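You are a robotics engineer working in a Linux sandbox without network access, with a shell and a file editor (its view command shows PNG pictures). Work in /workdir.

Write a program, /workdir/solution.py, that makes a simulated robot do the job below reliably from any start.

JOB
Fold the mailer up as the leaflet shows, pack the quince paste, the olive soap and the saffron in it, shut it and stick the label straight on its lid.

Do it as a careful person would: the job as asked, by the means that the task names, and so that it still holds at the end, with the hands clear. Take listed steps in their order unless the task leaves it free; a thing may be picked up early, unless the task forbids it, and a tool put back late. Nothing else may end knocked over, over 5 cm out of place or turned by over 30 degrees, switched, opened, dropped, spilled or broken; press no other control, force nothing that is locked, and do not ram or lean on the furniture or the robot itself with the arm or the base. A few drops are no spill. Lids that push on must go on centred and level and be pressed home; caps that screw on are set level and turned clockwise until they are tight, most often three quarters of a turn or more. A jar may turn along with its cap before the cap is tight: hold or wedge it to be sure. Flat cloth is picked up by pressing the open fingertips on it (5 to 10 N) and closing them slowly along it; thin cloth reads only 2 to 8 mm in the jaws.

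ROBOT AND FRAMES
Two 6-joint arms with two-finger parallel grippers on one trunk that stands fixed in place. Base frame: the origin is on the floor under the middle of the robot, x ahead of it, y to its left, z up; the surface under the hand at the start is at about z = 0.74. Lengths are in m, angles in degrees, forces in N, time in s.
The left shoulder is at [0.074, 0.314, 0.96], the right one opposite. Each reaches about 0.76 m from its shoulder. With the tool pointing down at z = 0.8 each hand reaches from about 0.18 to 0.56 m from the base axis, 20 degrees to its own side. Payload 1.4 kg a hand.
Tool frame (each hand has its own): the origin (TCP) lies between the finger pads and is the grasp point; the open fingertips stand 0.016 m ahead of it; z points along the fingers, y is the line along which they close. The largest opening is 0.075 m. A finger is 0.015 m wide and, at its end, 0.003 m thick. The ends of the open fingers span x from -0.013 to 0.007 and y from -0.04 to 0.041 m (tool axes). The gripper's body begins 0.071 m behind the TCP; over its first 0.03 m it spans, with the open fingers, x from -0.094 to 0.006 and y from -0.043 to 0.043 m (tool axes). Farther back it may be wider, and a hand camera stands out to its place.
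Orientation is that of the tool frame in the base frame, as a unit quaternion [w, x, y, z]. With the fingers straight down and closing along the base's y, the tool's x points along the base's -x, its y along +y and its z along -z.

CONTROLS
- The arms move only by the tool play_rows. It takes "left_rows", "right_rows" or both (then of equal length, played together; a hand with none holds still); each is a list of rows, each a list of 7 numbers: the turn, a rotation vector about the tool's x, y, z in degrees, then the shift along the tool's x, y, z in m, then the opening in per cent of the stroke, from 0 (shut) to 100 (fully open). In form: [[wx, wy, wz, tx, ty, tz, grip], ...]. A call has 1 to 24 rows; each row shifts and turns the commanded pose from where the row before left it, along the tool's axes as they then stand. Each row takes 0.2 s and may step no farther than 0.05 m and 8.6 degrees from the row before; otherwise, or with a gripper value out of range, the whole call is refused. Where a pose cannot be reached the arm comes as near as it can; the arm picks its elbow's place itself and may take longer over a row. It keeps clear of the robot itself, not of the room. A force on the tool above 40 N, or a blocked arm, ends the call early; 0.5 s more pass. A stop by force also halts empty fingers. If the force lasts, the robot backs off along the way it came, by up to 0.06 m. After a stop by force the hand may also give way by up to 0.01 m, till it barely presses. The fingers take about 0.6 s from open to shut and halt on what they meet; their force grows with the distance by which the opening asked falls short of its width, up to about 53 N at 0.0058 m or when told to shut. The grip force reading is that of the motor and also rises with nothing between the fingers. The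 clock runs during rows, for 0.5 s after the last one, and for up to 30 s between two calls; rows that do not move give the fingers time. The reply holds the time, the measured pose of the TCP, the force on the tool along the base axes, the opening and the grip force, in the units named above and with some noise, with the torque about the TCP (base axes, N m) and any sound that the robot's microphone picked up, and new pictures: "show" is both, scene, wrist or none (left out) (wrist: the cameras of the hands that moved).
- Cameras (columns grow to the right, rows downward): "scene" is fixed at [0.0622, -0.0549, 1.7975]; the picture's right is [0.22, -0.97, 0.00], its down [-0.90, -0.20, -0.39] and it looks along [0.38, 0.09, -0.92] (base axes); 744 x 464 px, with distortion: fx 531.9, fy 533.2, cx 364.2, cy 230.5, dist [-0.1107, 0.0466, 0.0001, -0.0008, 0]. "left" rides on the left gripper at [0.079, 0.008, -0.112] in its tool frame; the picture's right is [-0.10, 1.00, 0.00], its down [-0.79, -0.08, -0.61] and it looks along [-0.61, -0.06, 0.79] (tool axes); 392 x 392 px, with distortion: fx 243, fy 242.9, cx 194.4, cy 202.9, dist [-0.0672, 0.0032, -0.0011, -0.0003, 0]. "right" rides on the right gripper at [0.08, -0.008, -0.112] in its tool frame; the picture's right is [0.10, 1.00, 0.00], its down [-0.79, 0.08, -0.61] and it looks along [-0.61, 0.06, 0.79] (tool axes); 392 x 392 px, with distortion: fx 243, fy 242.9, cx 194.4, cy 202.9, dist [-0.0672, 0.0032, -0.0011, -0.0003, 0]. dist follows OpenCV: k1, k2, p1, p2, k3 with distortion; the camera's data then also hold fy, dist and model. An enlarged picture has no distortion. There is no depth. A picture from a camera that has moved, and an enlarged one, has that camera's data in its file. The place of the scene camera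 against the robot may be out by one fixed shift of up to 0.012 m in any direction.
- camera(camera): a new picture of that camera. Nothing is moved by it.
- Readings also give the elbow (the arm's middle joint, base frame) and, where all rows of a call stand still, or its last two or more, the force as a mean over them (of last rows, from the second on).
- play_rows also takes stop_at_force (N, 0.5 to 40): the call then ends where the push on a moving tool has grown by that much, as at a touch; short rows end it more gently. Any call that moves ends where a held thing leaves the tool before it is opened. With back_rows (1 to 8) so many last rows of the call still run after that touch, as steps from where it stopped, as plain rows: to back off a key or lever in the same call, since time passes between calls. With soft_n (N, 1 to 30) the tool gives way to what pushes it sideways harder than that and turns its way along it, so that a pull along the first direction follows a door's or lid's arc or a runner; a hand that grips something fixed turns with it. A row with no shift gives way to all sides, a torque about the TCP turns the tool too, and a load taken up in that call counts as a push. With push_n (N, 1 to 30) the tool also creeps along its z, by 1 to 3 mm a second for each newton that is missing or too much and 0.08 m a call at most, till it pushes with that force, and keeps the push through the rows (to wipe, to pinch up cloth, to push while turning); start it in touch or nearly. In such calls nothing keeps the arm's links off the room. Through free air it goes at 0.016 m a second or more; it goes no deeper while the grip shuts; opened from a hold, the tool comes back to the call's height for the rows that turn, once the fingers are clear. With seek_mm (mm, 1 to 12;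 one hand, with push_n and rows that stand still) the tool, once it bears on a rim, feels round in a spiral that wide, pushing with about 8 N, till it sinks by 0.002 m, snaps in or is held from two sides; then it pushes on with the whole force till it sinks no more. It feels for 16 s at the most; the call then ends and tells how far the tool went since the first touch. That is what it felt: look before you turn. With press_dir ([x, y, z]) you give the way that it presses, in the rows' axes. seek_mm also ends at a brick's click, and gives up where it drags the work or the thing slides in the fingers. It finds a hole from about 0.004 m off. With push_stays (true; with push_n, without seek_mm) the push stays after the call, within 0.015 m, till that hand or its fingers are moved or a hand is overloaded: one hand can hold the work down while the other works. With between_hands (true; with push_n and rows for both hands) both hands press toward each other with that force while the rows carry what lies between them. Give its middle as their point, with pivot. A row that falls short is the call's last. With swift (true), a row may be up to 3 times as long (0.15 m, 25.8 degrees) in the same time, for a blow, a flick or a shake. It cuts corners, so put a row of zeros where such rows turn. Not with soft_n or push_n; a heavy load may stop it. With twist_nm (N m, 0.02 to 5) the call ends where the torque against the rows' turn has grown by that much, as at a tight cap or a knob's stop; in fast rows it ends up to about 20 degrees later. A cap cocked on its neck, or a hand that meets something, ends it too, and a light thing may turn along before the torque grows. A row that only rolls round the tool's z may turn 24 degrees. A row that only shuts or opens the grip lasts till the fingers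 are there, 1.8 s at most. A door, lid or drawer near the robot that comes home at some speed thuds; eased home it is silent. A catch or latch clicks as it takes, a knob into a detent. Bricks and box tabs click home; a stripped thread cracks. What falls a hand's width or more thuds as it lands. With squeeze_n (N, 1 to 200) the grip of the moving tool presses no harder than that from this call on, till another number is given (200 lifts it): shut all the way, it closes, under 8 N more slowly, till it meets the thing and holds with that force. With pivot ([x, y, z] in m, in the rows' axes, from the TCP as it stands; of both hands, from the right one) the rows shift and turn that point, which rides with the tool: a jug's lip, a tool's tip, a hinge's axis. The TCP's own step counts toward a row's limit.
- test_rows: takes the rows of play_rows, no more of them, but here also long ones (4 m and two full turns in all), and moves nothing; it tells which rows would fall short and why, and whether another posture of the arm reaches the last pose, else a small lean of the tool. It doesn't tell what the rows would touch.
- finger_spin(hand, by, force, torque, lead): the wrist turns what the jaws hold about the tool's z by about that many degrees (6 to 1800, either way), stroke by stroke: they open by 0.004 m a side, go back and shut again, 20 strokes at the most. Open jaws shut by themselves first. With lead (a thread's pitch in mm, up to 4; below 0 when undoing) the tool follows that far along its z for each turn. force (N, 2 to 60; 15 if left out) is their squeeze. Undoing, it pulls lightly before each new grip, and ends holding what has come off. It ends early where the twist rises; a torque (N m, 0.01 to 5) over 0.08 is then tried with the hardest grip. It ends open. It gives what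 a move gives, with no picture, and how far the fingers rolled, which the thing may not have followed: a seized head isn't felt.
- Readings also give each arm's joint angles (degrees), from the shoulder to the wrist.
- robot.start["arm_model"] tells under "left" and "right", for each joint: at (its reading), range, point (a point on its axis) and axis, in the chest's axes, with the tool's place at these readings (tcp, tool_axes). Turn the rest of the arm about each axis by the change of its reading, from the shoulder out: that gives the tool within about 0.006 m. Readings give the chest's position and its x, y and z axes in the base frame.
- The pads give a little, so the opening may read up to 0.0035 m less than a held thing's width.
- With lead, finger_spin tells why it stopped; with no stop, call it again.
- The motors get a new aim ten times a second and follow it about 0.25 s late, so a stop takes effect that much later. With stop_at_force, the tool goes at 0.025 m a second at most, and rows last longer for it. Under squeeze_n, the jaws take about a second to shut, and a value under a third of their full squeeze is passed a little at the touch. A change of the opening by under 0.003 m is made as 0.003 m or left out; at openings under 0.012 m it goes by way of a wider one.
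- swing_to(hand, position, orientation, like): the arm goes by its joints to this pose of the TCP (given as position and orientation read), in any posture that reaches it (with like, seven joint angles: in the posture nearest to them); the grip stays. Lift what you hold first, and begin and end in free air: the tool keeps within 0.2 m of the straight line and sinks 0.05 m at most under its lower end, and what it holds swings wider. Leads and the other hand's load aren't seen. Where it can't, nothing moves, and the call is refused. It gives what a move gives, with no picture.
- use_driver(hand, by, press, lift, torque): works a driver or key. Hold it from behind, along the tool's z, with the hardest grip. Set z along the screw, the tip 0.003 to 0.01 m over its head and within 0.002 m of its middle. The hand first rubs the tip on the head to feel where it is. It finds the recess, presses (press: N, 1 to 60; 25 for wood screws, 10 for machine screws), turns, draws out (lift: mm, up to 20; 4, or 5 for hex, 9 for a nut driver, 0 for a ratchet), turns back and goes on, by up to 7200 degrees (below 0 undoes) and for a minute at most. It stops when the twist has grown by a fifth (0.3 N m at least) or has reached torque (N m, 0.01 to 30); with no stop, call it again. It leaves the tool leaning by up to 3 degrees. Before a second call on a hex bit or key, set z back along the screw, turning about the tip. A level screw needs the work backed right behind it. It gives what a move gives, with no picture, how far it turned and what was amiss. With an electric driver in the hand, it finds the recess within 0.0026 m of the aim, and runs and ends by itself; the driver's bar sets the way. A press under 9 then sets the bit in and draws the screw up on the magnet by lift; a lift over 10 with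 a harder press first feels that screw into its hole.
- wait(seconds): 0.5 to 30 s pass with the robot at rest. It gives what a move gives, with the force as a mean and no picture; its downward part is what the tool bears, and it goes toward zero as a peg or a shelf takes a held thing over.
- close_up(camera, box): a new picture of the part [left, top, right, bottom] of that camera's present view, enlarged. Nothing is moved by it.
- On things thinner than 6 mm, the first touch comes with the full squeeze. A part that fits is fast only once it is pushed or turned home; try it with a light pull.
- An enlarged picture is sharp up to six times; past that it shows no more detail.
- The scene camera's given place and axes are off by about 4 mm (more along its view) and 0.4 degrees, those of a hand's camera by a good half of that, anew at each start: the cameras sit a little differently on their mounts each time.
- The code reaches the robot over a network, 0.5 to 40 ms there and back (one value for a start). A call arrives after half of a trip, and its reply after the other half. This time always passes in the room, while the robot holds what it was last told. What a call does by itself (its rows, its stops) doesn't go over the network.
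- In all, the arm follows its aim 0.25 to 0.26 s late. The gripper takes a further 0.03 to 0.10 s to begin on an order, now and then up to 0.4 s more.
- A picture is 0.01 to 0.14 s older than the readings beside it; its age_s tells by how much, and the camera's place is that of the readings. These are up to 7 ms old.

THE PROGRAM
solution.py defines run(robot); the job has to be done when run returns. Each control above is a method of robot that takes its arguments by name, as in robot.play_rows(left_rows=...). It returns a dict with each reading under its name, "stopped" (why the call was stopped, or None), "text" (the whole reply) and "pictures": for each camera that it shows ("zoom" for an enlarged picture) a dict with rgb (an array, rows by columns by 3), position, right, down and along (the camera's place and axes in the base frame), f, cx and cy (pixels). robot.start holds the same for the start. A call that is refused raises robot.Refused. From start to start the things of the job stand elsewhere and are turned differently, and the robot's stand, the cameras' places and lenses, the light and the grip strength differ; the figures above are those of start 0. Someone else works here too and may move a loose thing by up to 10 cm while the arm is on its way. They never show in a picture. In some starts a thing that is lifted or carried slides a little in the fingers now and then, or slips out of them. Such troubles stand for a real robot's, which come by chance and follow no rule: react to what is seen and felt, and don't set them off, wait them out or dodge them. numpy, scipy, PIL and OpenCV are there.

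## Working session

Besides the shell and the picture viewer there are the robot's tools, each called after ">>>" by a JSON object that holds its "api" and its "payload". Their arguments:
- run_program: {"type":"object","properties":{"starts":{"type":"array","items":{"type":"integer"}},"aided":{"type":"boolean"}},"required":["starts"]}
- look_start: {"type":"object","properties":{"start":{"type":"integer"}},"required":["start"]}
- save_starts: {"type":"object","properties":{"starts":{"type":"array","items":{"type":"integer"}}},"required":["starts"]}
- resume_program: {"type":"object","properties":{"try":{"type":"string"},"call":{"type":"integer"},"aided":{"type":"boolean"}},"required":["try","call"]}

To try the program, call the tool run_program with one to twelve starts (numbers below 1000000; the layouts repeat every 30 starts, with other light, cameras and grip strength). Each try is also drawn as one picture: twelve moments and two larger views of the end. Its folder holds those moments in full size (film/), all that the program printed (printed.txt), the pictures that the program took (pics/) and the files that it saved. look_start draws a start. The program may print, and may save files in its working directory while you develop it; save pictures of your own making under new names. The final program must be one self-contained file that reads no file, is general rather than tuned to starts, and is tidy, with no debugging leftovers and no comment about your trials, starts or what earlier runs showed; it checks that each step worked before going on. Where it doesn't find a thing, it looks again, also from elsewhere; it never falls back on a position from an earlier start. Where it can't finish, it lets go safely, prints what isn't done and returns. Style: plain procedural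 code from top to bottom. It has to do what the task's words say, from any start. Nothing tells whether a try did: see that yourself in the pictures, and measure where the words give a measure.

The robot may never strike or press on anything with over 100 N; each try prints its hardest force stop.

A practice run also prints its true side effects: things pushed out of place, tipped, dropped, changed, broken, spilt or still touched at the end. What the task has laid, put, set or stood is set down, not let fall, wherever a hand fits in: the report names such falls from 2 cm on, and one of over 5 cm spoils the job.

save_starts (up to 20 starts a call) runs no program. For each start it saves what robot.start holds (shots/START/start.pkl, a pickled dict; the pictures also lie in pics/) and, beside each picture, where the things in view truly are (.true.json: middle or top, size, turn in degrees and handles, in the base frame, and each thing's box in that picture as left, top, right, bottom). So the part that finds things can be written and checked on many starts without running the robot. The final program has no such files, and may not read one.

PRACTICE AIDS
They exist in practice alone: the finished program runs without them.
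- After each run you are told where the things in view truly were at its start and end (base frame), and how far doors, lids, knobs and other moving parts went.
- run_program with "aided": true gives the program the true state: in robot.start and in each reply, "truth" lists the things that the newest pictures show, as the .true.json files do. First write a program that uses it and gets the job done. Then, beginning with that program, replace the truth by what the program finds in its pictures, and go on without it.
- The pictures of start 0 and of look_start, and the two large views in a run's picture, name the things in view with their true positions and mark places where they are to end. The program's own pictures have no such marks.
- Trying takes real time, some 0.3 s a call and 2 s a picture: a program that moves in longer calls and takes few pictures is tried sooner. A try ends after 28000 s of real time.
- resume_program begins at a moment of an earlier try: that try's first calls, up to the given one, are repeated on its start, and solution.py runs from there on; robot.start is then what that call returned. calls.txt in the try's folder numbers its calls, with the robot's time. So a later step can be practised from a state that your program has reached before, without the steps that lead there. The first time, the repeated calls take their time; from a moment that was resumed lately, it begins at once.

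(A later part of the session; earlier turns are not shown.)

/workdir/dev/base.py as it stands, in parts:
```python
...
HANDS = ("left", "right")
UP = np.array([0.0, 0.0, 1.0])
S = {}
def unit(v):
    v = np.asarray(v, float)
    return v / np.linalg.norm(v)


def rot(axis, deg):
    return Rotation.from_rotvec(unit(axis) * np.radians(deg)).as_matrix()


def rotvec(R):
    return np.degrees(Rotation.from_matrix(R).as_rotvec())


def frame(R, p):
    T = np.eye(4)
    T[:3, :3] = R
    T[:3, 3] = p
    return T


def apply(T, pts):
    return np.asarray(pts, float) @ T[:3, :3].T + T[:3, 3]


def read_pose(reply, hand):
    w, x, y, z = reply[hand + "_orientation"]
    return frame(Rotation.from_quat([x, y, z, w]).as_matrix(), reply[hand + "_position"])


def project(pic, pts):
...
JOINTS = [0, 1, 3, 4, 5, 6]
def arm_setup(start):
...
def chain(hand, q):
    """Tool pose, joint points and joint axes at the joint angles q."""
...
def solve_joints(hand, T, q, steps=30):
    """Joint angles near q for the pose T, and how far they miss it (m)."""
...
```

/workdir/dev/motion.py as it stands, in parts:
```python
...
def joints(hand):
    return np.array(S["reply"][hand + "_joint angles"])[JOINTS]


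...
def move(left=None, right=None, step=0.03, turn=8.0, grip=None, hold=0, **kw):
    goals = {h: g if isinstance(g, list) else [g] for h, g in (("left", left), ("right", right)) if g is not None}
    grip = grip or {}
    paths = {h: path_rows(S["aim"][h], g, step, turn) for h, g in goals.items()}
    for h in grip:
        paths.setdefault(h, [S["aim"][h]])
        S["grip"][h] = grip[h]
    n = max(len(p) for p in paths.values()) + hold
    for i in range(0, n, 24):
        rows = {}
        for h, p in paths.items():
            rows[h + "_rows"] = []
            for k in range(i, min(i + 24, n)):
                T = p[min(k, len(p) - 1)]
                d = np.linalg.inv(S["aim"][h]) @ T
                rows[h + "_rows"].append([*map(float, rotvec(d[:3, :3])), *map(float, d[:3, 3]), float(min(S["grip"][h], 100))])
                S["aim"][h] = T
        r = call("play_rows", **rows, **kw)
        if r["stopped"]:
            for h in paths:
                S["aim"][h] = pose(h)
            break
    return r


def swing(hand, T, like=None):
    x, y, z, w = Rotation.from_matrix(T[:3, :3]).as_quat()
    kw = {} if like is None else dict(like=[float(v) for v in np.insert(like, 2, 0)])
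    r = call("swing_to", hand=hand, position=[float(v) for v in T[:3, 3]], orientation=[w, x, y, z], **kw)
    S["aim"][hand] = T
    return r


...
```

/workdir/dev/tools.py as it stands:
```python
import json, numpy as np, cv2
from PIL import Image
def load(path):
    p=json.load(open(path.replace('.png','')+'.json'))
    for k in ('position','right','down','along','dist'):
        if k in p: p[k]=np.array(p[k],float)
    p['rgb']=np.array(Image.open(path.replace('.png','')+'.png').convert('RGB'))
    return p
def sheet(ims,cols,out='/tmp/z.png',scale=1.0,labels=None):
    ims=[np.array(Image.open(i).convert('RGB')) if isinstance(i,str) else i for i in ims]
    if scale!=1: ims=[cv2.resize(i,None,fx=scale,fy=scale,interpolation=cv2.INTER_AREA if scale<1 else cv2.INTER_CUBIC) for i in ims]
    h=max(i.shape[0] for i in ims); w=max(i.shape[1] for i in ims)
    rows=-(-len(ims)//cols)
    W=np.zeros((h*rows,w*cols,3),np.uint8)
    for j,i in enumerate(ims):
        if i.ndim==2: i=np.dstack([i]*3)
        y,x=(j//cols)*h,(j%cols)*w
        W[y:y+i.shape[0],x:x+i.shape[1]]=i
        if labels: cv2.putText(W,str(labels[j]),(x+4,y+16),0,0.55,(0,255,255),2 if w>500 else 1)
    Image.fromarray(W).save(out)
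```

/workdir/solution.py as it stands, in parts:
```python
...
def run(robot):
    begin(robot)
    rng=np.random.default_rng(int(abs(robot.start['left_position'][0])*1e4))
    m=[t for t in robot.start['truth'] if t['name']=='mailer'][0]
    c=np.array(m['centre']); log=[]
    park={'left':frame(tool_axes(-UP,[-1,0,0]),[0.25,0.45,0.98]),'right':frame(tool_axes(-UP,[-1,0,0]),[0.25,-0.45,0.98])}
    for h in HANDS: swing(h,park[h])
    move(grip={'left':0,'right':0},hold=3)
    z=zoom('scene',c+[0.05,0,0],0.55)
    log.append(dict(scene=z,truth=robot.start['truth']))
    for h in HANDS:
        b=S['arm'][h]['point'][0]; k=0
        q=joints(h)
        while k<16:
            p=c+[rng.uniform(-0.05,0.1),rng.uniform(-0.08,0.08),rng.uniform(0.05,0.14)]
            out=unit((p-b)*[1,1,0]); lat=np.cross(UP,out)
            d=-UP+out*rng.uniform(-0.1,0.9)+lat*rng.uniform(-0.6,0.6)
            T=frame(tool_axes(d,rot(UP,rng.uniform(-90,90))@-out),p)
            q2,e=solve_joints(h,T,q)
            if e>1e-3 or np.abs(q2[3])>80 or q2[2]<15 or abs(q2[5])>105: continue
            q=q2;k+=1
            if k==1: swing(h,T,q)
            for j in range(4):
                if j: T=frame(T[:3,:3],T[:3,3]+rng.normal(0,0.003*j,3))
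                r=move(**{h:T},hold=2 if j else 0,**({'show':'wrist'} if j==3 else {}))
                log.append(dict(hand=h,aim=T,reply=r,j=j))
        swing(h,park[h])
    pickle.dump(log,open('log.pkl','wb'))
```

```bash
cd /workdir; cat > /tmp/a.py <<'E'
import sys,pickle; sys.path.insert(0,'/workdir/dev')
from base import *; from tools import *
np.set_printoptions(precision=2,suppress=True,linewidth=200)
arm_setup(pickle.load(open('/workdir/shots/28/start.pkl','rb')))
log=pickle.load(open('/workdir/runs/006_start28/log.pkl','rb'))
last=None
for i,l in enumerate(log[1:]):
    for t in l['reply'].get('truth',[]):
        if t['name']=='mailer' and t['centre']!=last: last=t['centre']; print(i,t['centre'],l['reply']['time_s'],l['reply'][l['hand']+'_position'])
for h in HANDS:
    rows=[];qp=None
    for l in log[1:]:
        if l['hand']!=h: continue
        r=l['reply']; qr=np.array(r[h+'_joint angles'])[JOINTS]
        q,_=solve_joints(h,read_pose(r,h),qr); qc,_=solve_joints(h,l['aim'],q)
        if qp is not None: rows.append((qc-qp,q-qc,q-qm,q-qr,l['j'],q,r[h+'_ft_force'],r[h+'_ft_torque']))
        qp=qc;qm=q
    print(h,'model-reading',np.mean([r[3] for r in rows],0),np.std([r[3] for r in rows],0))
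    for j in range(6):
        up=[r[1][j] for r in rows if r[2][j]>0.5]; dn=[r[1][j] for r in rows if r[2][j]<-0.5]
        print(j,'up',np.mean(up).round(2),np.std(up).round(2),'dn',np.mean(dn).round(2),np.std(dn).round(2))
    # stiffness from the force reading
    A=[];B=[]
    for r in rows:
        T,P,ax=chain(h,r[5]); J=np.vstack([np.cross(ax,T[:3,3]-P).T,ax.T]); A.append(J.T@np.r_[r[6],r[7]]); B.append(np.radians(r[1]))
    A=np.array(A);B=np.array(B)
    for j in range(6):
        k=np.polyfit(B[:,j],A[:,j],1); print('Kp',j,k,np.std(A[:,j]-np.polyval(k,B[:,j])))
E
python3 /tmp/a.py; python3 -c "
import sys,glob; sys.path.insert(0,'dev')
from tools import *
f=sorted(glob.glob('runs/006_start28/pics/*left.png'))[1:9]+sorted(glob.glob('runs/006_start28/pics/*right.png'))[1:5]
sheet(f,4,scale=0.8)"
```

```text
0 [0.433, 0.012, 0.741] 7.0 [0.4845, -0.0253, 0.8667]
100 [0.433, 0.014, 0.742] 147.2 [0.4298, 0.0663, 0.7833]
104 [0.44, 0.013, 0.741] 151.1 [0.4534, 0.0557, 0.7542]
106 [0.444, 0.017, 0.741] 153.3 [0.4601, 0.0606, 0.7539]
108 [0.443, 0.016, 0.742] 156.0 [0.3945, 0.0529, 0.7826]
112 [0.473, 0.014, 0.741] 160.7 [0.4263, 0.049, 0.751]
113 [0.476, 0.014, 0.741] 161.8 [0.4296, 0.0486, 0.7503]
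114 [0.478, 0.014, 0.741] 162.9 [0.4314, 0.0481, 0.7506]
116 [0.478, 0.011, 0.741] 165.9 [0.4375, 0.0472, 0.7571]
117 [0.478, 0.011, 0.742] 167.1 [0.437, 0.046, 0.7573]
119 [0.475, 0.003, 0.742] 168.9 [0.4312, 0.0381, 0.7579]
120 [0.473, 0.001, 0.742] 171.8 [0.4218, 0.0305, 0.7646]
left model-reading [ 0.04 -0.01  0.01  0.    0.02  0.01] [0.04 0.06 0.1  0.09 0.06 0.06]
0 up -0.38 0.23 dn -0.27 0.29
1 up -4.73 2.84 dn -3.03 0.2
2 up 4.7 1.31 dn 6.06 5.38
3 up -1.62 3.08 dn -0.37 0.77
4 up -0.67 0.17 dn 0.28 0.2
5 up -0.75 0.25 dn 0.15 0.28
Kp 0 [-11.74  -0.09] 0.4280483226435355
Kp 1 [-7.26 -0.37] 0.43176779570923257
Kp 2 [ 7.45 -0.61] 1.04624228956401
Kp 3 [-8.79 -0.11] 0.7818456620562506
Kp 4 [5.4  0.02] 0.16779513809492655
Kp 5 [0.36 0.  ] 0.12322874590209625
right model-reading [ 0.01 -0.19  0.42 -0.23 -0.   -0.01] [0.03 0.41 0.83 0.45 0.05 0.06]
0 up 17.5 10.62 dn 17.79 8.48
1 up 12.24 27.23 dn 10.73 19.8
2 up -6.96 32.7 dn -20.04 36.22
3 up 9.89 37.33 dn 5.81 31.3
4 up 32.9 21.6 dn 39.05 13.79
5 up -68.81 28.94 dn -66.78 37.09
Kp 0 [1.02 0.05] 0.9620558993279044
Kp 1 [-0.91 -0.61] 1.797829809162646
Kp 2 [ 0.14 -0.49] 1.16091475414279
Kp 3 [ 0.09 -0.14] 0.7196906662111177
Kp 4 [0.12 0.  ] 0.3104120077852731
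Kp 5 [0.06 0.03] 0.10508547141806053
```

View /tmp/z.png

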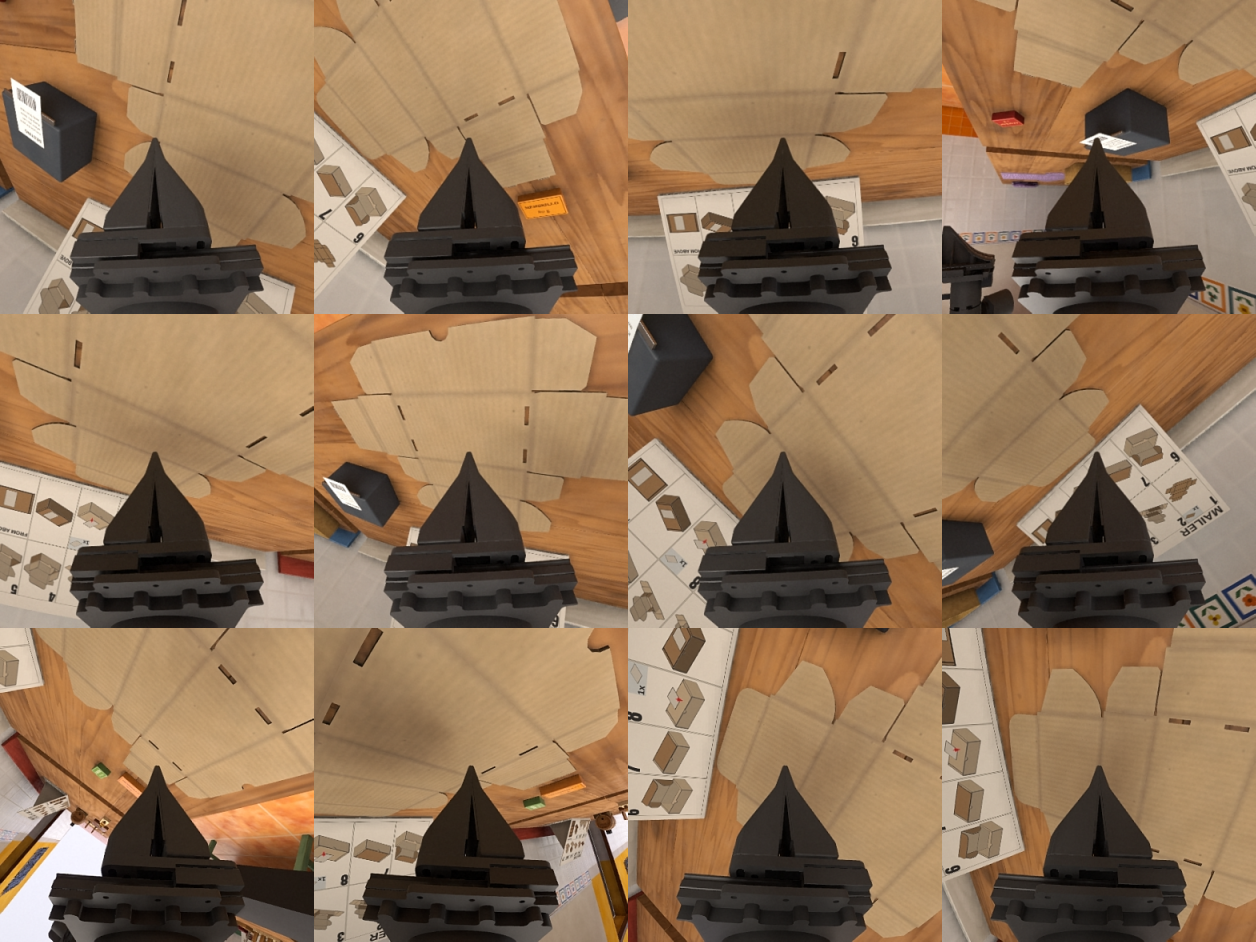

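```bash
cd /workdir; cat > /tmp/b.py <<'E'
import sys,pickle; sys.path.insert(0,'/workdir/dev')
from base import *; from tools import *
np.set_printoptions(precision=1,suppress=True,linewidth=200)
arm_setup(pickle.load(open('/workdir/shots/28/start.pkl','rb')))
log=pickle.load(open('/workdir/runs/006_start28/log.pkl','rb'))
base=set(log[2]['reply'].keys())
for i,l in enumerate(log[1:]):
    h=l['hand'];r=l['reply'];T=read_pose(r,h);A=l['aim']
    ex={k:r[k] for k in r if k not in base and 'right_mean' not in k}
    if (l['j']==0 and i<85) or ex: print(i,h,(T[:3,3]-A[:3,3])*1000,rotvec(T[:3,:3]@A[:3,:3].T),np.array(r[h+'_joint angles'])[JOINTS],ex)
E
python3 /tmp/b.py | cut -c1-330 | head -40
```

```text
0 left [ 0.7 -0.9  3.7] [ 0.1 -0.7 -0.6] [26.3 70.1 27.6 71.2 61.  37. ] {}
2 left [-2.3  0.1  8.8] [-0.7 -2.1 -0.5] [26.3 74.9 17.2 75.2 61.  37.3] {'left hand out of reach, approached as far as the arm can': "row 1 (row 1: the arm can't take that pose from this posture; short by 0.007 m and 0.0 degrees)"}
3 left [-10.4  11.3  12. ] [-0.3 -1.1 -0.4] [26.4 76.1 16.4 75.8 61.  37.4] {'left hand out of reach, approached as far as the arm can': "row 1 (row 1: the arm can't take that pose from this posture; short by 0.014 m and 0.0 degrees)"}
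4 left [-11.9   7.9   4.2] [-0.3  0.5 -0.7] [23.7 24.4 99.8 42.9 83.2 80.9] {}
8 left [-16.6  13.6  10.6] [-0.5  0.9  0.6] [ 31.8  44.2  83.6  30.6 100.8  27.6] {}
12 left [-12.8  15.7  -3.4] [0.8 1.  1.1] [ 37.6  37.4  88.1  20.4  70.2 -18. ] {}
16 left [-13.    7.4  12.4] [-0.8 -0.5 -0.9] [ 34.3  43.1  85.7  28.7 102.1  55.9] {}
20 left [-13.3  10.5  -0.6] [0.9 0.5 0.6] [21.7 33.3 97.4 39.2 68.3 15.8] {}
24 left [-14.5  12.3  10.7] [-0.1  0.3 -0.3] [28.8 53.  67.3 36.2 72.3 74.7] {}
28 left [-12.9  12.2   1.2] [-0.1  1.2  0.3] [ 36.3  37.5  92.5  25.6 118.6  -5. ] {}
32 left [-14.5  13.    0.1] [ 1.1  0.8 -0.4] [32.8 43.6 74.  44.1 77.6 61.9] {}
36 left [-13.9  12.9   2.2] [-0.   1.1  0.3] [ 39.1  30.2 118.7  -6.5 109.6   4.1] {}
40 left [-10.    9.2   4.9] [-0.1 -0.4  0.3] [ 31.1  24.8 125.1  -7.5  86.9 -37.8] {}
44 left [-11.5  10.7  10.8] [-0.8  0.1 -0.2] [ 44.3  53.9  56.9  64.3 101.4 -41.9] {}
48 left [-12.5  12.1   2.5] [ 0.5  1.1 -0.6] [ 40.1  22.8 132.6 -13.1 117.1  55.9] {}
52 left [-12.7  11.   11.2] [-0.2 -0.8  0.2] [ 44.   48.6  67.6  62.  118.   45.2] {}
56 left [-13.7  11.9   0.6] [ 1.3  0.3 -0.5] [ 30.7  26.1 118.6   2.3  74.8  52.5] {}
60 left [-12.5  11.1   3.8] [-0.3  0.5  0.2] [ 47.6  29.2  97.1  24.2  87.1 -62.8] {}
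64 right [1.9 0.5 6.9] [ 0.2 -0.6 -0.2] [ 27.7  19.1 112.4  15.1  66.2 -80.8] {"right joints allow a turn about the tool's z of": [210.0, -30.0]}
65 right [2.3 0.8 7.2] [ 0.2 -0.6 -0.2] [ 27.7  19.1 112.4  15.1  66.2 -80.8] {"right joints allow a turn about the tool's z of": [210.0, -30.0]}
66 right [ 2.7 -0.5 -0.6] [-0.1 -0.1 -0.1] [ 27.9  19.  113.1  15.1  66.2 -80.7] {"right joints allow a turn about the tool's z of": [210.0, -30.0]}
67 right [-1.8 -1.9 -4.8] [-0.4  0.4 -0.2] [ 27.8  19.  113.1  15.7  66.2 -80.8] {"right joints allow a turn about the tool's z of": [210.0, -30.0]}
68 right [-2.  -2.4  3.1] [-0.3  0.2  0.2] [ 34.9  38.9 101.3   5.8  75.7   4.8] {"right joints allow a turn about the tool's z of": [110.0, -120.0]}
69 right [-1.7 -2.3 -0.3] [-0.2  0.2  0.3] [ 35.3  38.8 101.3   5.8  75.9   5. ] {"right joints allow a turn about the tool's z of": [110.0, -120.0]}
70 right [-2.8 -3.4 -7.8] [-0.5  0.6  0.3] [ 35.3  38.7 100.8   6.9  75.9   5. ] {"right joints allow a turn about the tool's z of": [110.0, -120.0]}
71 right [-2.2 -0.5 -6.5] [-0.7  0.9  0.1] [ 35.1  37.1 104.7   5.   75.8   5. ] {"right joints allow a turn about the tool's z of": [110.0, -120.0]}
72 right [0.5 0.4 6. ] [ 1.  -0.2 -0.7] [ 43.6  54.4  60.   50.1 121.4 -59.8] {"right joints allow a turn about the tool's z of": [180.0, -50.0]}
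73 right [-0.2 -0.9 -3.8] [-0.2  0.7 -0.5] [ 43.6  54.4  61.7  49.9 121.5 -60.1] {"right joints allow a turn about the tool's z of": [180.0, -50.0]}
74 right [-1.9  4.8  7.6] [ 0.9 -0.8  0.1] [ 42.8  55.8  56.7  50.8 121.4 -61.6] {"right joints allow a turn about the tool's z of": [180.0, -50.0]}
75 right [ 1.5 -0.1  6.5] [ 0.6 -0.4  0.2] [ 43.2  55.7  56.4  51.8 121.5 -61.4] {"right joints allow a turn about the tool's z of": [180.0, -50.0]}
76 right [ 97.  -24.8   3.9] [-50.9 -28.8 118.3] [ 42.7  73.4  17.8  81.6 116.6 -39.1] {'right hand out of reach, approached as far as the arm can': "row 4 (row 4: the arm can't take that pose from this posture; short by 0.004 m and 7.0 degrees)", "right joints allow a turn about the tool's z of": [0.0, 0.0]}
77 right [ 93.3 -27.2  -2.9] [-50.7 -27.9 118.6] [ 42.7  73.2  19.6  81.  116.6 -38.9] {"right joints allow a turn about the tool's z of": [0.0, -80.0]}
78 right [100.  -18.7   5.2] [-50.9 -28.7 118.2] [ 42.7  73.4  17.8  81.8 116.6 -38.9] {'right hand out of reach, approached as far as the arm can': "row 1 (row 1: the arm can't take that pose from this posture; short by 0.008 m and 0.0 degrees)", "right joints allow a turn about the tool's z of": [0.0, 0.0]}
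79 right [103.9 -37.7 -12. ] [-50.2 -26.5 118.6] [ 42.   67.2  34.   73.5 116.5 -39.1] {"right joints allow a turn about the tool's z of": [20.0, -80.0]}
80 right [-17.3 -63.2 -55.4] [-51.  -23.8 104.4] [  46.3   45.4   95.2   23.8  108.7 -116.9] {'right hand out of reach, approached as far as the arm can': 'row 11 (row 11: joint 6 at its end (1 is at the shoulder); short by 0.005 m and 5.0 degrees)', "right joints allow a turn about the tool's z of": [240.0, 0.0]}
81 right [-15.9 -66.2 -55.7] [-51.  -23.8 104.4] [  46.3   44.5   96.1   23.8  108.7 -117. ] {"right joints allow a turn about the tool's z of": [240.0, 0.0]}
82 right [-11.4 -67.2 -53.1] [-51.2 -23.9 104.6] [  46.1   44.1   96.5   23.6  108.7 -117.4] {"right joints allow a turn about the tool's z of": [240.0, 0.0]}
83 right [-23.2 -62.7 -53.2] [-51.2 -24.5 104.8] [  46.8   44.2   96.2   23.6  108.7 -117.2] {"right joints allow a turn about the tool's z of": [240.0, 0.0]}
84 right [ -1.3  -0.9 -33.8] [-48.8 -32.2 122.2] [ 48.7  76.9  19.4  82.5 116.9 -43.6] {'right hand out of reach, approached as far as the arm can': 'row 10 (row 10: joint 4 at its end (1 is at the shoulder); short by 0.005 m and 7.0 degrees)', "right joints allow a turn about the tool's z of": [0.0, 0.0]}
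85 right [  1.4   4.2 -29.9] [-48.6 -31.8 122.4] [ 48.7  77.   19.2  83.  116.9 -43.6] {'right hand out of reach, approached as far as the arm can': "row 1 (row 1: the arm can't take that pose from this posture; short by 0.008 m and 0.0 degrees)", "right joints allow a turn about the tool's z of": [0.0, -70.0]}
```

```bash
cd /workdir; python3 - <<'E'
s=open('dev/motion.py').read()
s=s.replace('''        if r["stopped"]:
            for h in paths:''','''        if r["stopped"] or "out of reach" in r["text"]:
            if not r["stopped"]: print("SHORT", S["n"], [v for k, v in r.items() if "out of reach" in k])
            for h in paths:''')
s=s.replace('''def swing(''','''def joint_path(hand, T, like=None):
    q0, _ = solve_joints(hand, S["aim"][hand], joints(hand))
    q1, miss = solve_joints(hand, T, q0 if like is None else like, 60)
    if miss > 1e-3:
        print("UNREACHABLE", hand, miss, q1.round())
    n = 1
    while True:
        path = [chain(hand, q0 + (q1 - q0) * t)[0] for t in np.arange(n + 1) / n]
        if all(np.linalg.norm(a[:3, 3] - b[:3, 3]) < 0.029 and np.linalg.norm(rotvec(a[:3, :3].T @ b[:3, :3])) < 7.9 for a, b in zip(path, path[1:])):
            return path[1:]
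        n += 1


def swing(''')
open('dev/motion.py','w').write(s)
s=open('solution.py').read()
s=s.replace("q2[2]<15","q2[2]<40").replace("r=move(**{h:T},","r=move(**{h:joint_path(h,T,q)},").replace("rng.uniform(0.05,0.14)","rng.uniform(0.07,0.16)")
open('solution.py','w').write(s)
E
sed -i 's/006_start28/007_start28/' /tmp/a.py
```

```text
(no output)
```

>>> {"api": "run_program", "payload": {"starts": [28], "aided": true}}

```text
start 28: the program ran to its end; ended at 192 s after 136 calls; force stops 0; side effects: none; picture: runs/007_start28/film.png
truly, at the start (base frame, m): mailer middle [0.433, 0.012, 0.741], turned -95.0 degrees; quince paste middle [0.449, 0.293, 0.749], turned 173.0 degrees; mailer inside top [0.437, 0.012, 0.743], turned -95.0 degrees; olive soap middle [0.544, 0.355, 0.749], turned -106.0 degrees; saffron middle [0.357, -0.366, 0.748], turned -146.0 degrees; label middle [0.524, -0.251, 0.815], turned -105.0 degrees; mailer left front ear middle [0.358, 0.133, 0.741], turned to -0.0 degrees (shut 90.0, open 0.0); mailer front wall middle [0.347, 0.02, 0.741], turned to 0.0 degrees (shut 90.0, open 0.0); mailer left outer wall middle [0.444, 0.138, 0.741], turned to -0.0 degrees (shut 90.0, open 0.0); mailer right front ear middle [0.338, -0.094, 0.741], turned to -0.0 degrees (shut 90.0, open 0.0); mailer left wall top middle [0.447, 0.174, 0.741], turned to 0.0 degrees (shut 90.0, open 0.0); mailer left inner wall middle [0.45, 0.209, 0.741], turned to 0.0 degrees (shut 90.0, open 0.0); mailer right outer wall middle [0.422, -0.113, 0.741], turned to -0.0 degrees (shut 90.0, open 0.0); mailer right wall top middle [0.418, -0.149, 0.741], turned to 0.0 degrees (shut 90.0, open 0.0); mailer left back ear middle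 [0.527, 0.118, 0.741], turned to 0.0 degrees (shut 90.0, open 0.0); mailer right inner wall middle [0.415, -0.184, 0.741], turned to 0.0 degrees (shut 90.0, open 0.0)
truly, at the end (base frame, m): mailer middle [0.433, 0.012, 0.741], turned -95.0 degrees; quince paste middle [0.449, 0.293, 0.749], turned 173.0 degrees; mailer inside top [0.437, 0.012, 0.743], turned -95.0 degrees; olive soap middle [0.544, 0.355, 0.749], turned -106.0 degrees; saffron middle [0.357, -0.366, 0.748], turned -146.0 degrees; label middle [0.524, -0.251, 0.815], turned -105.0 degrees; mailer right inner wall middle [0.415, -0.184, 0.741], turned to 0.0 degrees (shut 90.0, open 0.0); mailer left inner wall middle [0.45, 0.209, 0.741], turned to 0.0 degrees (shut 90.0, open 0.0); mailer left front ear middle [0.358, 0.133, 0.741], turned to -0.0 degrees (shut 90.0, open 0.0); mailer left wall top middle [0.447, 0.174, 0.741], turned to 0.0 degrees (shut 90.0, open 0.0); mailer right wall top middle [0.418, -0.149, 0.741], turned to 0.0 degrees (shut 90.0, open 0.0); label feeder middle [0.564, -0.262, 0.777], turned -105.0 degrees; mailer right front ear middle [0.338, -0.094, 0.741], turned to -0.0 degrees (shut 90.0, open 0.0); mailer left outer wall middle [0.444, 0.138, 0.741], turned to -0.0 degrees (shut 90.0, open 0.0); mailer right outer wall middle [0.422, -0.113, 0.741], turned to -0.0 degrees (shut 90.0, open 0.0)
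truly, parts that move: mailer left front ear turns from 90 (shut) to 0 (open) degrees: -0 at the start, -0 to -0 on the way, -0 at the end; mailer front wall turns from 90 (shut) to 0 (open) degrees: 0 at the start, 0 to 0 on the way, 0 at the end; mailer left outer wall turns from 90 (shut) to 0 (open) degrees: -0 at the start, -0 to -0 on the way, -0 at the end; mailer right front ear turns from 90 (shut) to 0 (open) degrees: -0 at the start, -0 to -0 on the way, -0 at the end; mailer left wall top turns from 90 (shut) to 0 (open) degrees: 0 at the start, 0 to 0 on the way, 0 at the end; mailer left inner wall turns from 90 (shut) to 0 (open) degrees: 0 at the start, 0 to 0 on the way, 0 at the end; mailer right outer wall turns from 90 (shut) to 0 (open) degrees: -0 at the start, -0 to -0 on the way, -0 at the end; mailer right wall top turns from 90 (shut) to 0 (open) degrees: 0 at the start, 0 to 0 on the way, 0 at the end
```

```bash
cd /workdir; python3 /tmp/a.py
```

```text
0 [0.433, 0.012, 0.741] 7.2 [0.4248, -0.0487, 0.8632]
left model-reading [ 0.01  0.    0.02 -0.02 -0.01  0.  ] [0.04 0.05 0.09 0.1  0.07 0.06]
0 up -0.18 0.08 dn 0.22 0.06
1 up -0.86 0.15 dn 1.13 0.17
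2 up -0.48 0.27 dn 0.63 0.3
3 up -0.6 0.29 dn 0.66 0.28
4 up -0.48 0.1 dn 0.43 0.18
5 up -0.33 0.09 dn 0.55 0.17
Kp 0 [45.32 -0.04] 0.3877907234235423
Kp 1 [-11.84   0.21] 0.4582679176573643
Kp 2 [79.58 -0.05] 0.7555764558760383
Kp 3 [-26.53   0.07] 0.7735843485620928
Kp 4 [-0.19 -0.  ] 0.16782511450734444
Kp 5 [ 5.17 -0.03] 0.07678676316835979
right model-reading [ 0.01 -0.04  0.06 -0.02  0.   -0.01] [0.04 0.06 0.11 0.09 0.06 0.05]
0 up -0.29 0.04 dn 0.28 0.09
1 up -0.84 0.18 dn 1.15 0.24
2 up -0.43 0.34 dn 0.59 0.27
3 up -0.49 0.23 dn 0.55 0.22
4 up -0.54 0.1 dn 0.61 0.09
5 up -0.45 0.16 dn 0.51 0.11
Kp 0 [61.28 -0.13] 0.398442526027835
Kp 1 [-6.55  0.2 ] 0.5422075136902594
Kp 2 [99.13  0.04] 0.5773023235609547
Kp 3 [-63.5    0.12] 0.6219786835547467
Kp 4 [-2.71  0.04] 0.14843674195404055
Kp 5 [4.92 0.01] 0.07650313113911254
```

```bash
cd /workdir; cat > dev/model.py <<'E'
from base import *

CARD = 0.003


def mailer_panels():
    """name: (parent, point on the crease, crease axis, outline in the flat blank's frame)."""
    def both(half):
        return half + [(-x, y) for x, y in half[::-1]]
    panels = {
        "base": (None, None, None, both([(.0932, -.054), (.0932, .054)])),
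        "front": ("base", (0, -.054), (-1, 0), both([(.004, -.1085), (.009, -.1122), (.0107, -.1183), (.09, -.1183), (.09, -.054)])),
        "back": ("base", (0, .054), (1, 0), both([(.09, .054), (.09, .119)])),
        "lid": ("back", (0, .119), (1, 0), both([(.0824, .119), (.0824, .2237)])),
        "tuck": ("lid", (0, .2237), (1, 0), both([(.0772, .2237), (.0772, .2605), (.074, .2716), (.0658, .2795), (.0547, .2826)])),
    }
    ear = [(.09, .0575), (.135, .0575), (.139, .0614), (.139, .1013), (.1144, .1155), (.09, .117)]
    wing = [(.0824, .1215), (.0946, .1234), (.107, .13), (.119, .141), (.129, .153), (.1377, .1657), (.1377, .1973), (.0824, .2167)]
    for s, side in ((1, "R"), (-1, "L")):
        for name, parent, x, outline in (
                ("fear", "front", .0897, [(x, -y) for x, y in ear[::-1]]), ("bear", "back", .0897, ear), ("wing", "lid", .082, wing),
                ("outer", "base", .0932, [(.0932, -.054), (.0985, -.0555), (.158, -.0555), (.158, .0555), (.0985, .0555), (.0932, .054)]),
                ("top", "outer" + side, .1582, [(.158, -.0515), (.1652, -.0512), (.1652, .0512), (.158, .0515)]),
                ("inner", "top" + side, .1652, [(.1652, -.0512), (.227, -.048), (.227, .048), (.1652, .0512)])):
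            panels[name + side] = (parent, (s * x, 0), (0, -s), [(s * x, y) for x, y in outline[::s]])
    return panels


PANELS = mailer_panels()


def panel_frames(M, angles):
    """Where each panel's flat-blank frame lies when the creases stand at these angles."""
    out = {"base": M}
    for name, (parent, point, axis, _) in PANELS.items():
        if parent:
            R, p = rot([*axis, 0], angles.get(name, 0.0)), np.array([*point, 0.0])
            out[name] = out[parent] @ frame(R, p - R @ p)
    return out


def flat_outline(step=0.005):
    """Points on the cut edge of the flat blank, with their outward normals."""
    polys = [np.array(p[3]) for p in PANELS.values()]
    slots = [np.array([(.084, .017), (.084, .04), (.0887, .04), (.0887, .017)])[::sx * sy] * (sx, sy) for sx in (1, -1) for sy in (1, -1)]
    pts, normals = [], []
    for poly in polys:
        for a, b in zip(poly, np.roll(poly, -1, 0)):
            n = max(1, round(np.linalg.norm(b - a) / step))
            out = unit([b[1] - a[1], a[0] - b[0]])
            for t in (np.arange(n) + 0.5) / n:
                p = a + t * (b - a)
                if all(cv2.pointPolygonTest(q.astype(np.float32), tuple(p + d * out), False) < 0 for q in polys for d in (0.001, 0.005)):
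                    pts.append([*p, CARD / 2])
                    normals.append([*out, 0])
    return np.array(pts), np.array(normals)
E
cat > /tmp/c.py <<'E'
import sys,pickle; sys.path.insert(0,'/workdir/dev')
from model import *; from tools import *
from scipy.optimize import least_squares
np.set_printoptions(precision=1,suppress=True,linewidth=200)
st=pickle.load(open('/workdir/shots/28/start.pkl','rb')); arm_setup(st)
log=pickle.load(open('/workdir/runs/007_start28/log.pkl','rb'))
P,N=flat_outline()
def feat(rgb):
    L=np.log(cv2.GaussianBlur(rgb.astype(np.float32),(0,0),0.7)+4)
    return L
def samp(im,uv): return cv2.remap(im,uv[...,0].astype(np.float32),uv[...,1].astype(np.float32),cv2.INTER_LINEAR,borderValue=0)
def fit(pic,M,ranges=(30,20,12,6,3,3)):
    L=feat(pic['rgb']); H,W=L.shape[:2]
    x=np.zeros(6); c=pic['position']+0.14*pic['along']
    def D(x):
        R=Rotation.from_rotvec(x[:3]).as_matrix(); return frame(R,c-R@c+x[3:])
    for rg in ranges:
        T=D(x)@M
        uv=project(pic,apply(T,P)); tang=project(pic,apply(T,P+0.001*np.cross(UP,N)))-uv; n=np.stack([tang[:,1],-tang[:,0]],1); n/=np.linalg.norm(n,axis=1)[:,None]
        n*=np.sign(((project(pic,apply(T,P+0.001*N))-uv)*n).sum(1))[:,None]
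        s=np.arange(-rg-2,rg+2.01,0.5); prof=samp(L,uv[:,None]+s[None,:,None]*n[:,None])
        sat=prof[...,0]-prof[...,2]; ok=(prof.mean(-1)>4.0)
        card=np.exp(-((sat-0.5)/0.15)**2)*ok
        sc=np.clip(card[:,:-6]-card[:,6:],0,1)*(sat[:,6:]>sat[:,:-6])*(prof[:,6:].mean(-1)>3.9)
        k=sc.argmax(1); good=(sc.max(1)>0.5)&(uv[:,0]>2)&(uv[:,0]<W-3)&(uv[:,1]>2)&(uv[:,1]<H-3)
        w=sc**4*(np.abs(np.arange(sc.shape[1])[None]-k[:,None])<5); off=(w*s[None,3:-3]).sum(1)/(w.sum(1)+1e-9)
        tgt=uv+off[:,None]*n
        def res(x): return np.r_[((project(pic,apply(D(x)@M,P[good]))-tgt[good])*n[good]).sum(1), x[:3]/0.05, x[3:]/0.01]
        x=least_squares(res,x,loss='cauchy',f_scale=max(rg/6,0.7),x_scale=0.01).x
    return D(x),good,np.median(np.abs(res(x)[:-6]))
M=frame(rot(UP,-95),[0.433,0.012,0.7415])
Dz,g,e=fit(log[0]['scene'],M); print('scene',apply(Dz,M[:3,3])*1000-M[:3,3]*1000,rotvec(Dz[:3,:3]),g.sum(),e)
ims=[];data=[]
for l in log[1:]:
    if l['j']!=3: continue
    h=l['hand']; pic=l['reply']['pictures'][h]; T=read_pose(l['reply'],h)
    D,g,e=fit(pic,M); Tt=np.linalg.inv(D)@T; tip=[0,0,0.016]
    print(h[0],g.sum(),round(e,2),'dtip',(apply(Tt,tip)-apply(T,tip))*1000,'rot base',rotvec(Tt[:3,:3]@T[:3,:3].T),'tool',rotvec(T[:3,:3].T@Tt[:3,:3]),np.array(l['reply'][h+'_joint angles'])[JOINTS].round())
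    data.append((h,T,Tt,np.array(l['reply'][h+'_joint angles'])[JOINTS],g.sum(),e))
    im=pic['rgb'].copy()
    for p,k in zip(project(pic,apply(D@M,P)),g): cv2.circle(im,tuple(np.clip(p,-999,999).astype(int)),1,(0,255,0) if k else (255,0,255),-1)
    ims.append(im)
pickle.dump(data,open('/tmp/cal.pkl','wb'))
sheet(ims[::4],4,scale=0.8)
E
python3 /tmp/c.py
```

```text
scene [-20.3   1.8   5.6] [0.3 0.6 0.3] 348 0.24403075968401391
l 149 0.2 dtip [-0.5 -1.4 -3.6] rot base [ 2.5 -1.9  2.1] tool [-3.6 -0.5 -1.1] [38. 50. 62. 51. 66.  2.]
l 225 0.24 dtip [ 0.6 -7.   0.2] rot base [ 1.2 -4.3  1.1] tool [-1.5 -3.8 -2. ] [ 41.  51.  61.  73. 105.  40.]
l 173 0.17 dtip [-1.4 -5.4  1.8] rot base [ 1.4 -2.9  2.3] tool [-0.6 -3.6 -1.4] [37. 43. 68. 52. 94. 59.]
l 150 0.2 dtip [-2.6 -3.4  1.2] rot base [ 1.1 -2.1  2.9] tool [-3.3 -1.4 -1.2] [39. 40. 92. 18. 80.  5.]
l 136 0.15 dtip [-2.7 -3.   1.2] rot base [ 1.3 -1.3  3.1] tool [-3.4  0.2 -1.2] [ 31.  40.  94.  10.  71. -17.]
l 138 0.15 dtip [ 0.6 -5.4  1.4] rot base [ 1.7 -3.   1.8] tool [ 0.9 -3.5 -1.5] [32. 44. 80. 47. 95. 80.]
l 253 0.18 dtip [-2.1 -2.7  8.6] rot base [ 0.  -3.7  2.1] tool [-2.8  2.2 -2.2] [ 44.  26.  99.  39. 112. -71.]
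l 111 0.11 dtip [-4.1 -6.1  2.1] rot base [ 0.9 -1.8  3.2] tool [-2.1 -2.8 -1.5] [31. 44. 75. 22. 90. 35.]
l 168 0.17 dtip [-1.9 -4.   2.6] rot base [ 0.8 -2.9  2.2] tool [-3.4 -0.7 -1.4] [ 44.  45.  76.  41.  93. -13.]
l 113 0.18 dtip [-3.2 -4.3  1.9] rot base [ 0.4 -1.9  3.1] tool [-3.4 -0.3 -1.3] [ 39.  45.  80.  15.  83. -18.]
l 118 0.19 dtip [-0.7 -1.4 -1.1] rot base [ 3.  -1.5  2.3] tool [-2.9 -2.5 -1.3] [18. 58. 63. 48. 72. 25.]
l 127 0.19 dtip [-3.8 -2.4  7.7] rot base [-0.6 -2.7  2.1] tool [-2.9  1.2 -1.5] [ 54.  39.  98.  15. 108. -54.]
l 148 0.14 dtip [-4.7 -3.6  6.4] rot base [-0.6 -3.4  2.2] tool [-3.5 -0.6 -2.1] [ 48.  41.  98.  14. 119. -22.]
l 144 0.2 dtip [-3.3  0.4  7.4] rot base [-0.3 -2.5  2.8] tool [-2.5  1.9 -2. ] [ 38.  37. 104.   4. 105. -69.]
l 188 0.19 dtip [-0.4 -4.   3.6] rot base [ 0.9 -3.1  2.6] tool [-0.9 -3.6 -1.9] [ 35.  29.  86.  43. 103.  50.]
l 110 0.21 dtip [-2.5 -0.2  7. ] rot base [-0.5 -2.5  2.5] tool [-2.3  2.1 -1.7] [ 51.  39.  88.  22. 102. -73.]
r 197 0.19 dtip [-0.2 -3.1  0.4] rot base [-1.8 -1.5 -0.4] tool [ 2.2  0.2 -0.9] [ 34.  29.  99.  22.  92. -12.]
r 152 0.15 dtip [-1.8 -1.2  1.3] rot base [-1.5 -1.5  0.1] tool [ 1.7 -0.8 -1. ] [ 43.  48.  71.  33. 112.  10.]
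r 136 0.26 dtip [ 3.  -1.7 -1.5] rot base [-1.9 -1.9  0.8] tool [ 1.4  2.  -1.4] [ 49.  48.  67.  51.  81. -47.]
r 250 0.24 dtip [-0.2 -1.9 -1.1] rot base [-1.6 -1.5 -0. ] tool [ 1.8 -0.4 -1.2] [ 33.  16. 118.  13.  84.   4.]
r 185 0.25 dtip [-0.3 -2.2  1.7] rot base [-1.5 -1.8 -0.3] tool [ 2.1  0.6 -0.9] [ 47.  28. 105.  15. 107. -29.]
r 127 0.16 dtip [-2.7 -0.9 -0.1] rot base [-1.7 -1.6 -0.7] tool [ 2.2  0.3 -1. ] [ 35.  40.  82.  18.  93. -18.]
r 146 0.2 dtip [-1.3 -1.6 -2.4] rot base [-1.6 -1.6 -0.3] tool [ 0.8 -1.8 -1.2] [ 40.  37. 101.   3.  98.  56.]
r 155 0.2 dtip [ 0.5 -2.3 -1.4] rot base [-1.5 -1.8  0.2] tool [ 1.6 -1.5 -0.9] [42. 46. 73. 42. 98. 33.]
r 182 0.22 dtip [-1.4  0.5 -1.5] rot base [-2.  -1.6  0.3] tool [-0.  -2.3 -1.1] [30. 30. 91. 40. 97. 76.]
r 150 0.17 dtip [-1.6 -0.7 -1.2] rot base [-1.6 -1.8  0.2] tool [ 2.   0.1 -1.2] [ 51.  48.  64.  40. 110. -13.]
r 161 0.12 dtip [-1.6 -0.5  1.8] rot base [-1.4 -1.5  0.3] tool [ 1.8 -0.4 -0.8] [ 36.  46.  60.  51. 111. -10.]
r 175 0.16 dtip [-0.9 -3.2 -2.1] rot base [-1.7 -1.5 -0.6] tool [ 1.8 -1.1 -1. ] [ 30.  24. 107.   8.  83.  23.]
r 141 0.17 dtip [-0.3 -2.   0.7] rot base [-1.6 -1.6 -0.2] tool [ 1.9  0.5 -1.3] [ 46.  34. 109.  -1.  98. -17.]
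r 116 0.23 dtip [ 0.5 -2.4 -5.7] rot base [-2.1 -1.7 -0. ] tool [ 1.5 -2.  -0.9] [27. 62. 54. 45. 68. 48.]
r 151 0.15 dtip [ 1.9 -2.6  0.7] rot base [-1.6 -1.6  0.2] tool [ 2.2  0.2 -0.7] [ 37.  60.  48.  59. 103. -15.]
r 157 0.14 dtip [-1.  -1.9  0.3] rot base [-1.6 -1.4 -0.1] tool [ 1.9 -0.3 -1. ] [32. 42. 82. 22. 93. -4.]
```

```bash
cd /workdir; cat > /tmp/d.py <<'E'
import sys,pickle; sys.path.insert(0,'/workdir/dev')
from model import *; from tools import *
from scipy.optimize import least_squares
np.set_printoptions(precision=1,suppress=True,linewidth=200)
st=pickle.load(open('/workdir/shots/28/start.pkl','rb')); arm_setup(st)
data=pickle.load(open('/tmp/cal.pkl','rb'))
tip=[0,0,0.016]
def grav(h,q):
    T,P,A=chain(h,q); ms=[(0,0),(1.3,(P[1]+P[2])/2),(1.0,(P[2]+P[3])/2),(0.4,P[3]),(0.4,P[4]),(0.7,apply(T,[-0.03,0,-0.1]))]
    return np.array([sum(np.cross(c-P[j],[0,0,-9.8*m])@A[j] for m,c in ms[max(j,1):]) for j in range(6)])
for mode in (0,1,2):
  for h in HANDS:
    D=[d for d in data if d[0]==h]; qs=[solve_joints(h,d[1],d[3])[0] for d in D]; G=[grav(h,q) for q in qs]
    def res(x):
        out=[]
        c=np.array([0.433,0.012,0.74]); R=rot(UP,x[12]); B=frame(R,c-R@c+[x[13]/1000,x[14]/1000,0])
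        for d,q,g in zip(D,qs,G):
            dq=x[:6]+(x[15:21]*g if mode>0 else 0)+(x[21:27]*np.tanh(g/0.05) if mode>1 else 0)
            T=chain(h,q+dq)[0]@frame(Rotation.from_rotvec(np.radians(x[6:9])).as_matrix(),x[9:12]/1000); Tt=B@d[2]
            out.append(np.r_[(apply(T,tip)-apply(Tt,tip))*1000,rotvec(T[:3,:3]@Tt[:3,:3].T)*3])
        return np.r_[np.ravel(out),x[:6]/3,x[6:9]/0.3,x[9:12]/2,x[12]/0.3,x[13:15]/0.3,x[15:21]/1,x[21:27]/1]
    s=least_squares(res,np.zeros(27)); r=s.fun[:len(D)*6].reshape(-1,6)
    print(mode,h,'off',s.x[:6],'mount',s.x[6:12],'blank',s.x[12:15],'flex',s.x[15:21].round(2).tolist(),'play',s.x[21:27],'rms',r.std(0)/[1,1,1,3,3,3])
print(np.array(G).mean(0),np.array(G).std(0))
E
python3 /tmp/d.py
```

```text
0 left off [ 1.6 -0.2  0.7 -1.6  3.6  2.5] mount [-0.2 -0.2 -0.   1.9  0.6 -3.1] blank [-0.3  0.1 -0.1] flex [0.0, 0.0, 0.0, 0.0, 0.0, 0.0] play [0. 0. 0. 0. 0. 0.] rms [0.7 1.1 0.7 0.3 0.1 0.2]
0 right off [ 0.7  0.3  0.4 -0.9  2.4 -0.7] mount [-0.1 -0.1 -0.   0.9 -0.2 -2.9] blank [0.3 0.1 0. ] flex [0.0, 0.0, 0.0, 0.0, 0.0, 0.0] play [0. 0. 0. 0. 0. 0.] rms [0.8 0.9 0.8 0.2 0.1 0.2]
1 left off [ 1.6 -1.   0.6 -1.8  3.6  2.4] mount [-0.2 -0.  -0.   2.1  0.4 -1.6] blank [-0.4  0.1 -0. ] flex [-0.0, 0.05, 0.06, 0.36, 1.39, -0.02] play [0. 0. 0. 0. 0. 0.] rms [0.6 1.1 0.6 0.2 0.1 0.1]
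1 right off [ 0.7  0.   0.1 -1.   2.4 -0.6] mount [-0.1 -0.  -0.   1.1 -0.2 -2.1] blank [ 0.2  0.  -0. ] flex [-0.0, 0.01, 0.07, 0.1, 0.87, 0.05] play [0. 0. 0. 0. 0. 0.] rms [0.8 0.9 0.8 0.2 0.1 0.2]
2 left off [ 1.6 -0.9  0.5 -1.9  3.6  2.5] mount [-0.2 -0.  -0.   2.2  0.4 -1.5] blank [-0.4  0.1 -0. ] flex [-0.0, 0.05, 0.06, 0.14, 1.05, -0.02] play [ 0.  -0.1  0.1  0.3  0.1 -0. ] rms [0.7 1.1 0.6 0.1 0.1 0.1]
2 right off [ 0.7  0.   0.1 -0.8  2.4 -0.6] mount [-0.1 -0.  -0.   1.  -0.2 -2.2] blank [ 0.2  0.  -0. ] flex [-0.0, 0.01, 0.07, 0.1, 0.95, 0.0] play [ 0.   0.   0.  -0.1 -0.   0. ] rms [0.8 0.9 0.8 0.2 0.1 0.2]
[ 0.  10.3  5.2  0.6 -0.   0. ] [0.  1.5 0.2 0.2 0.1 0. ]
```

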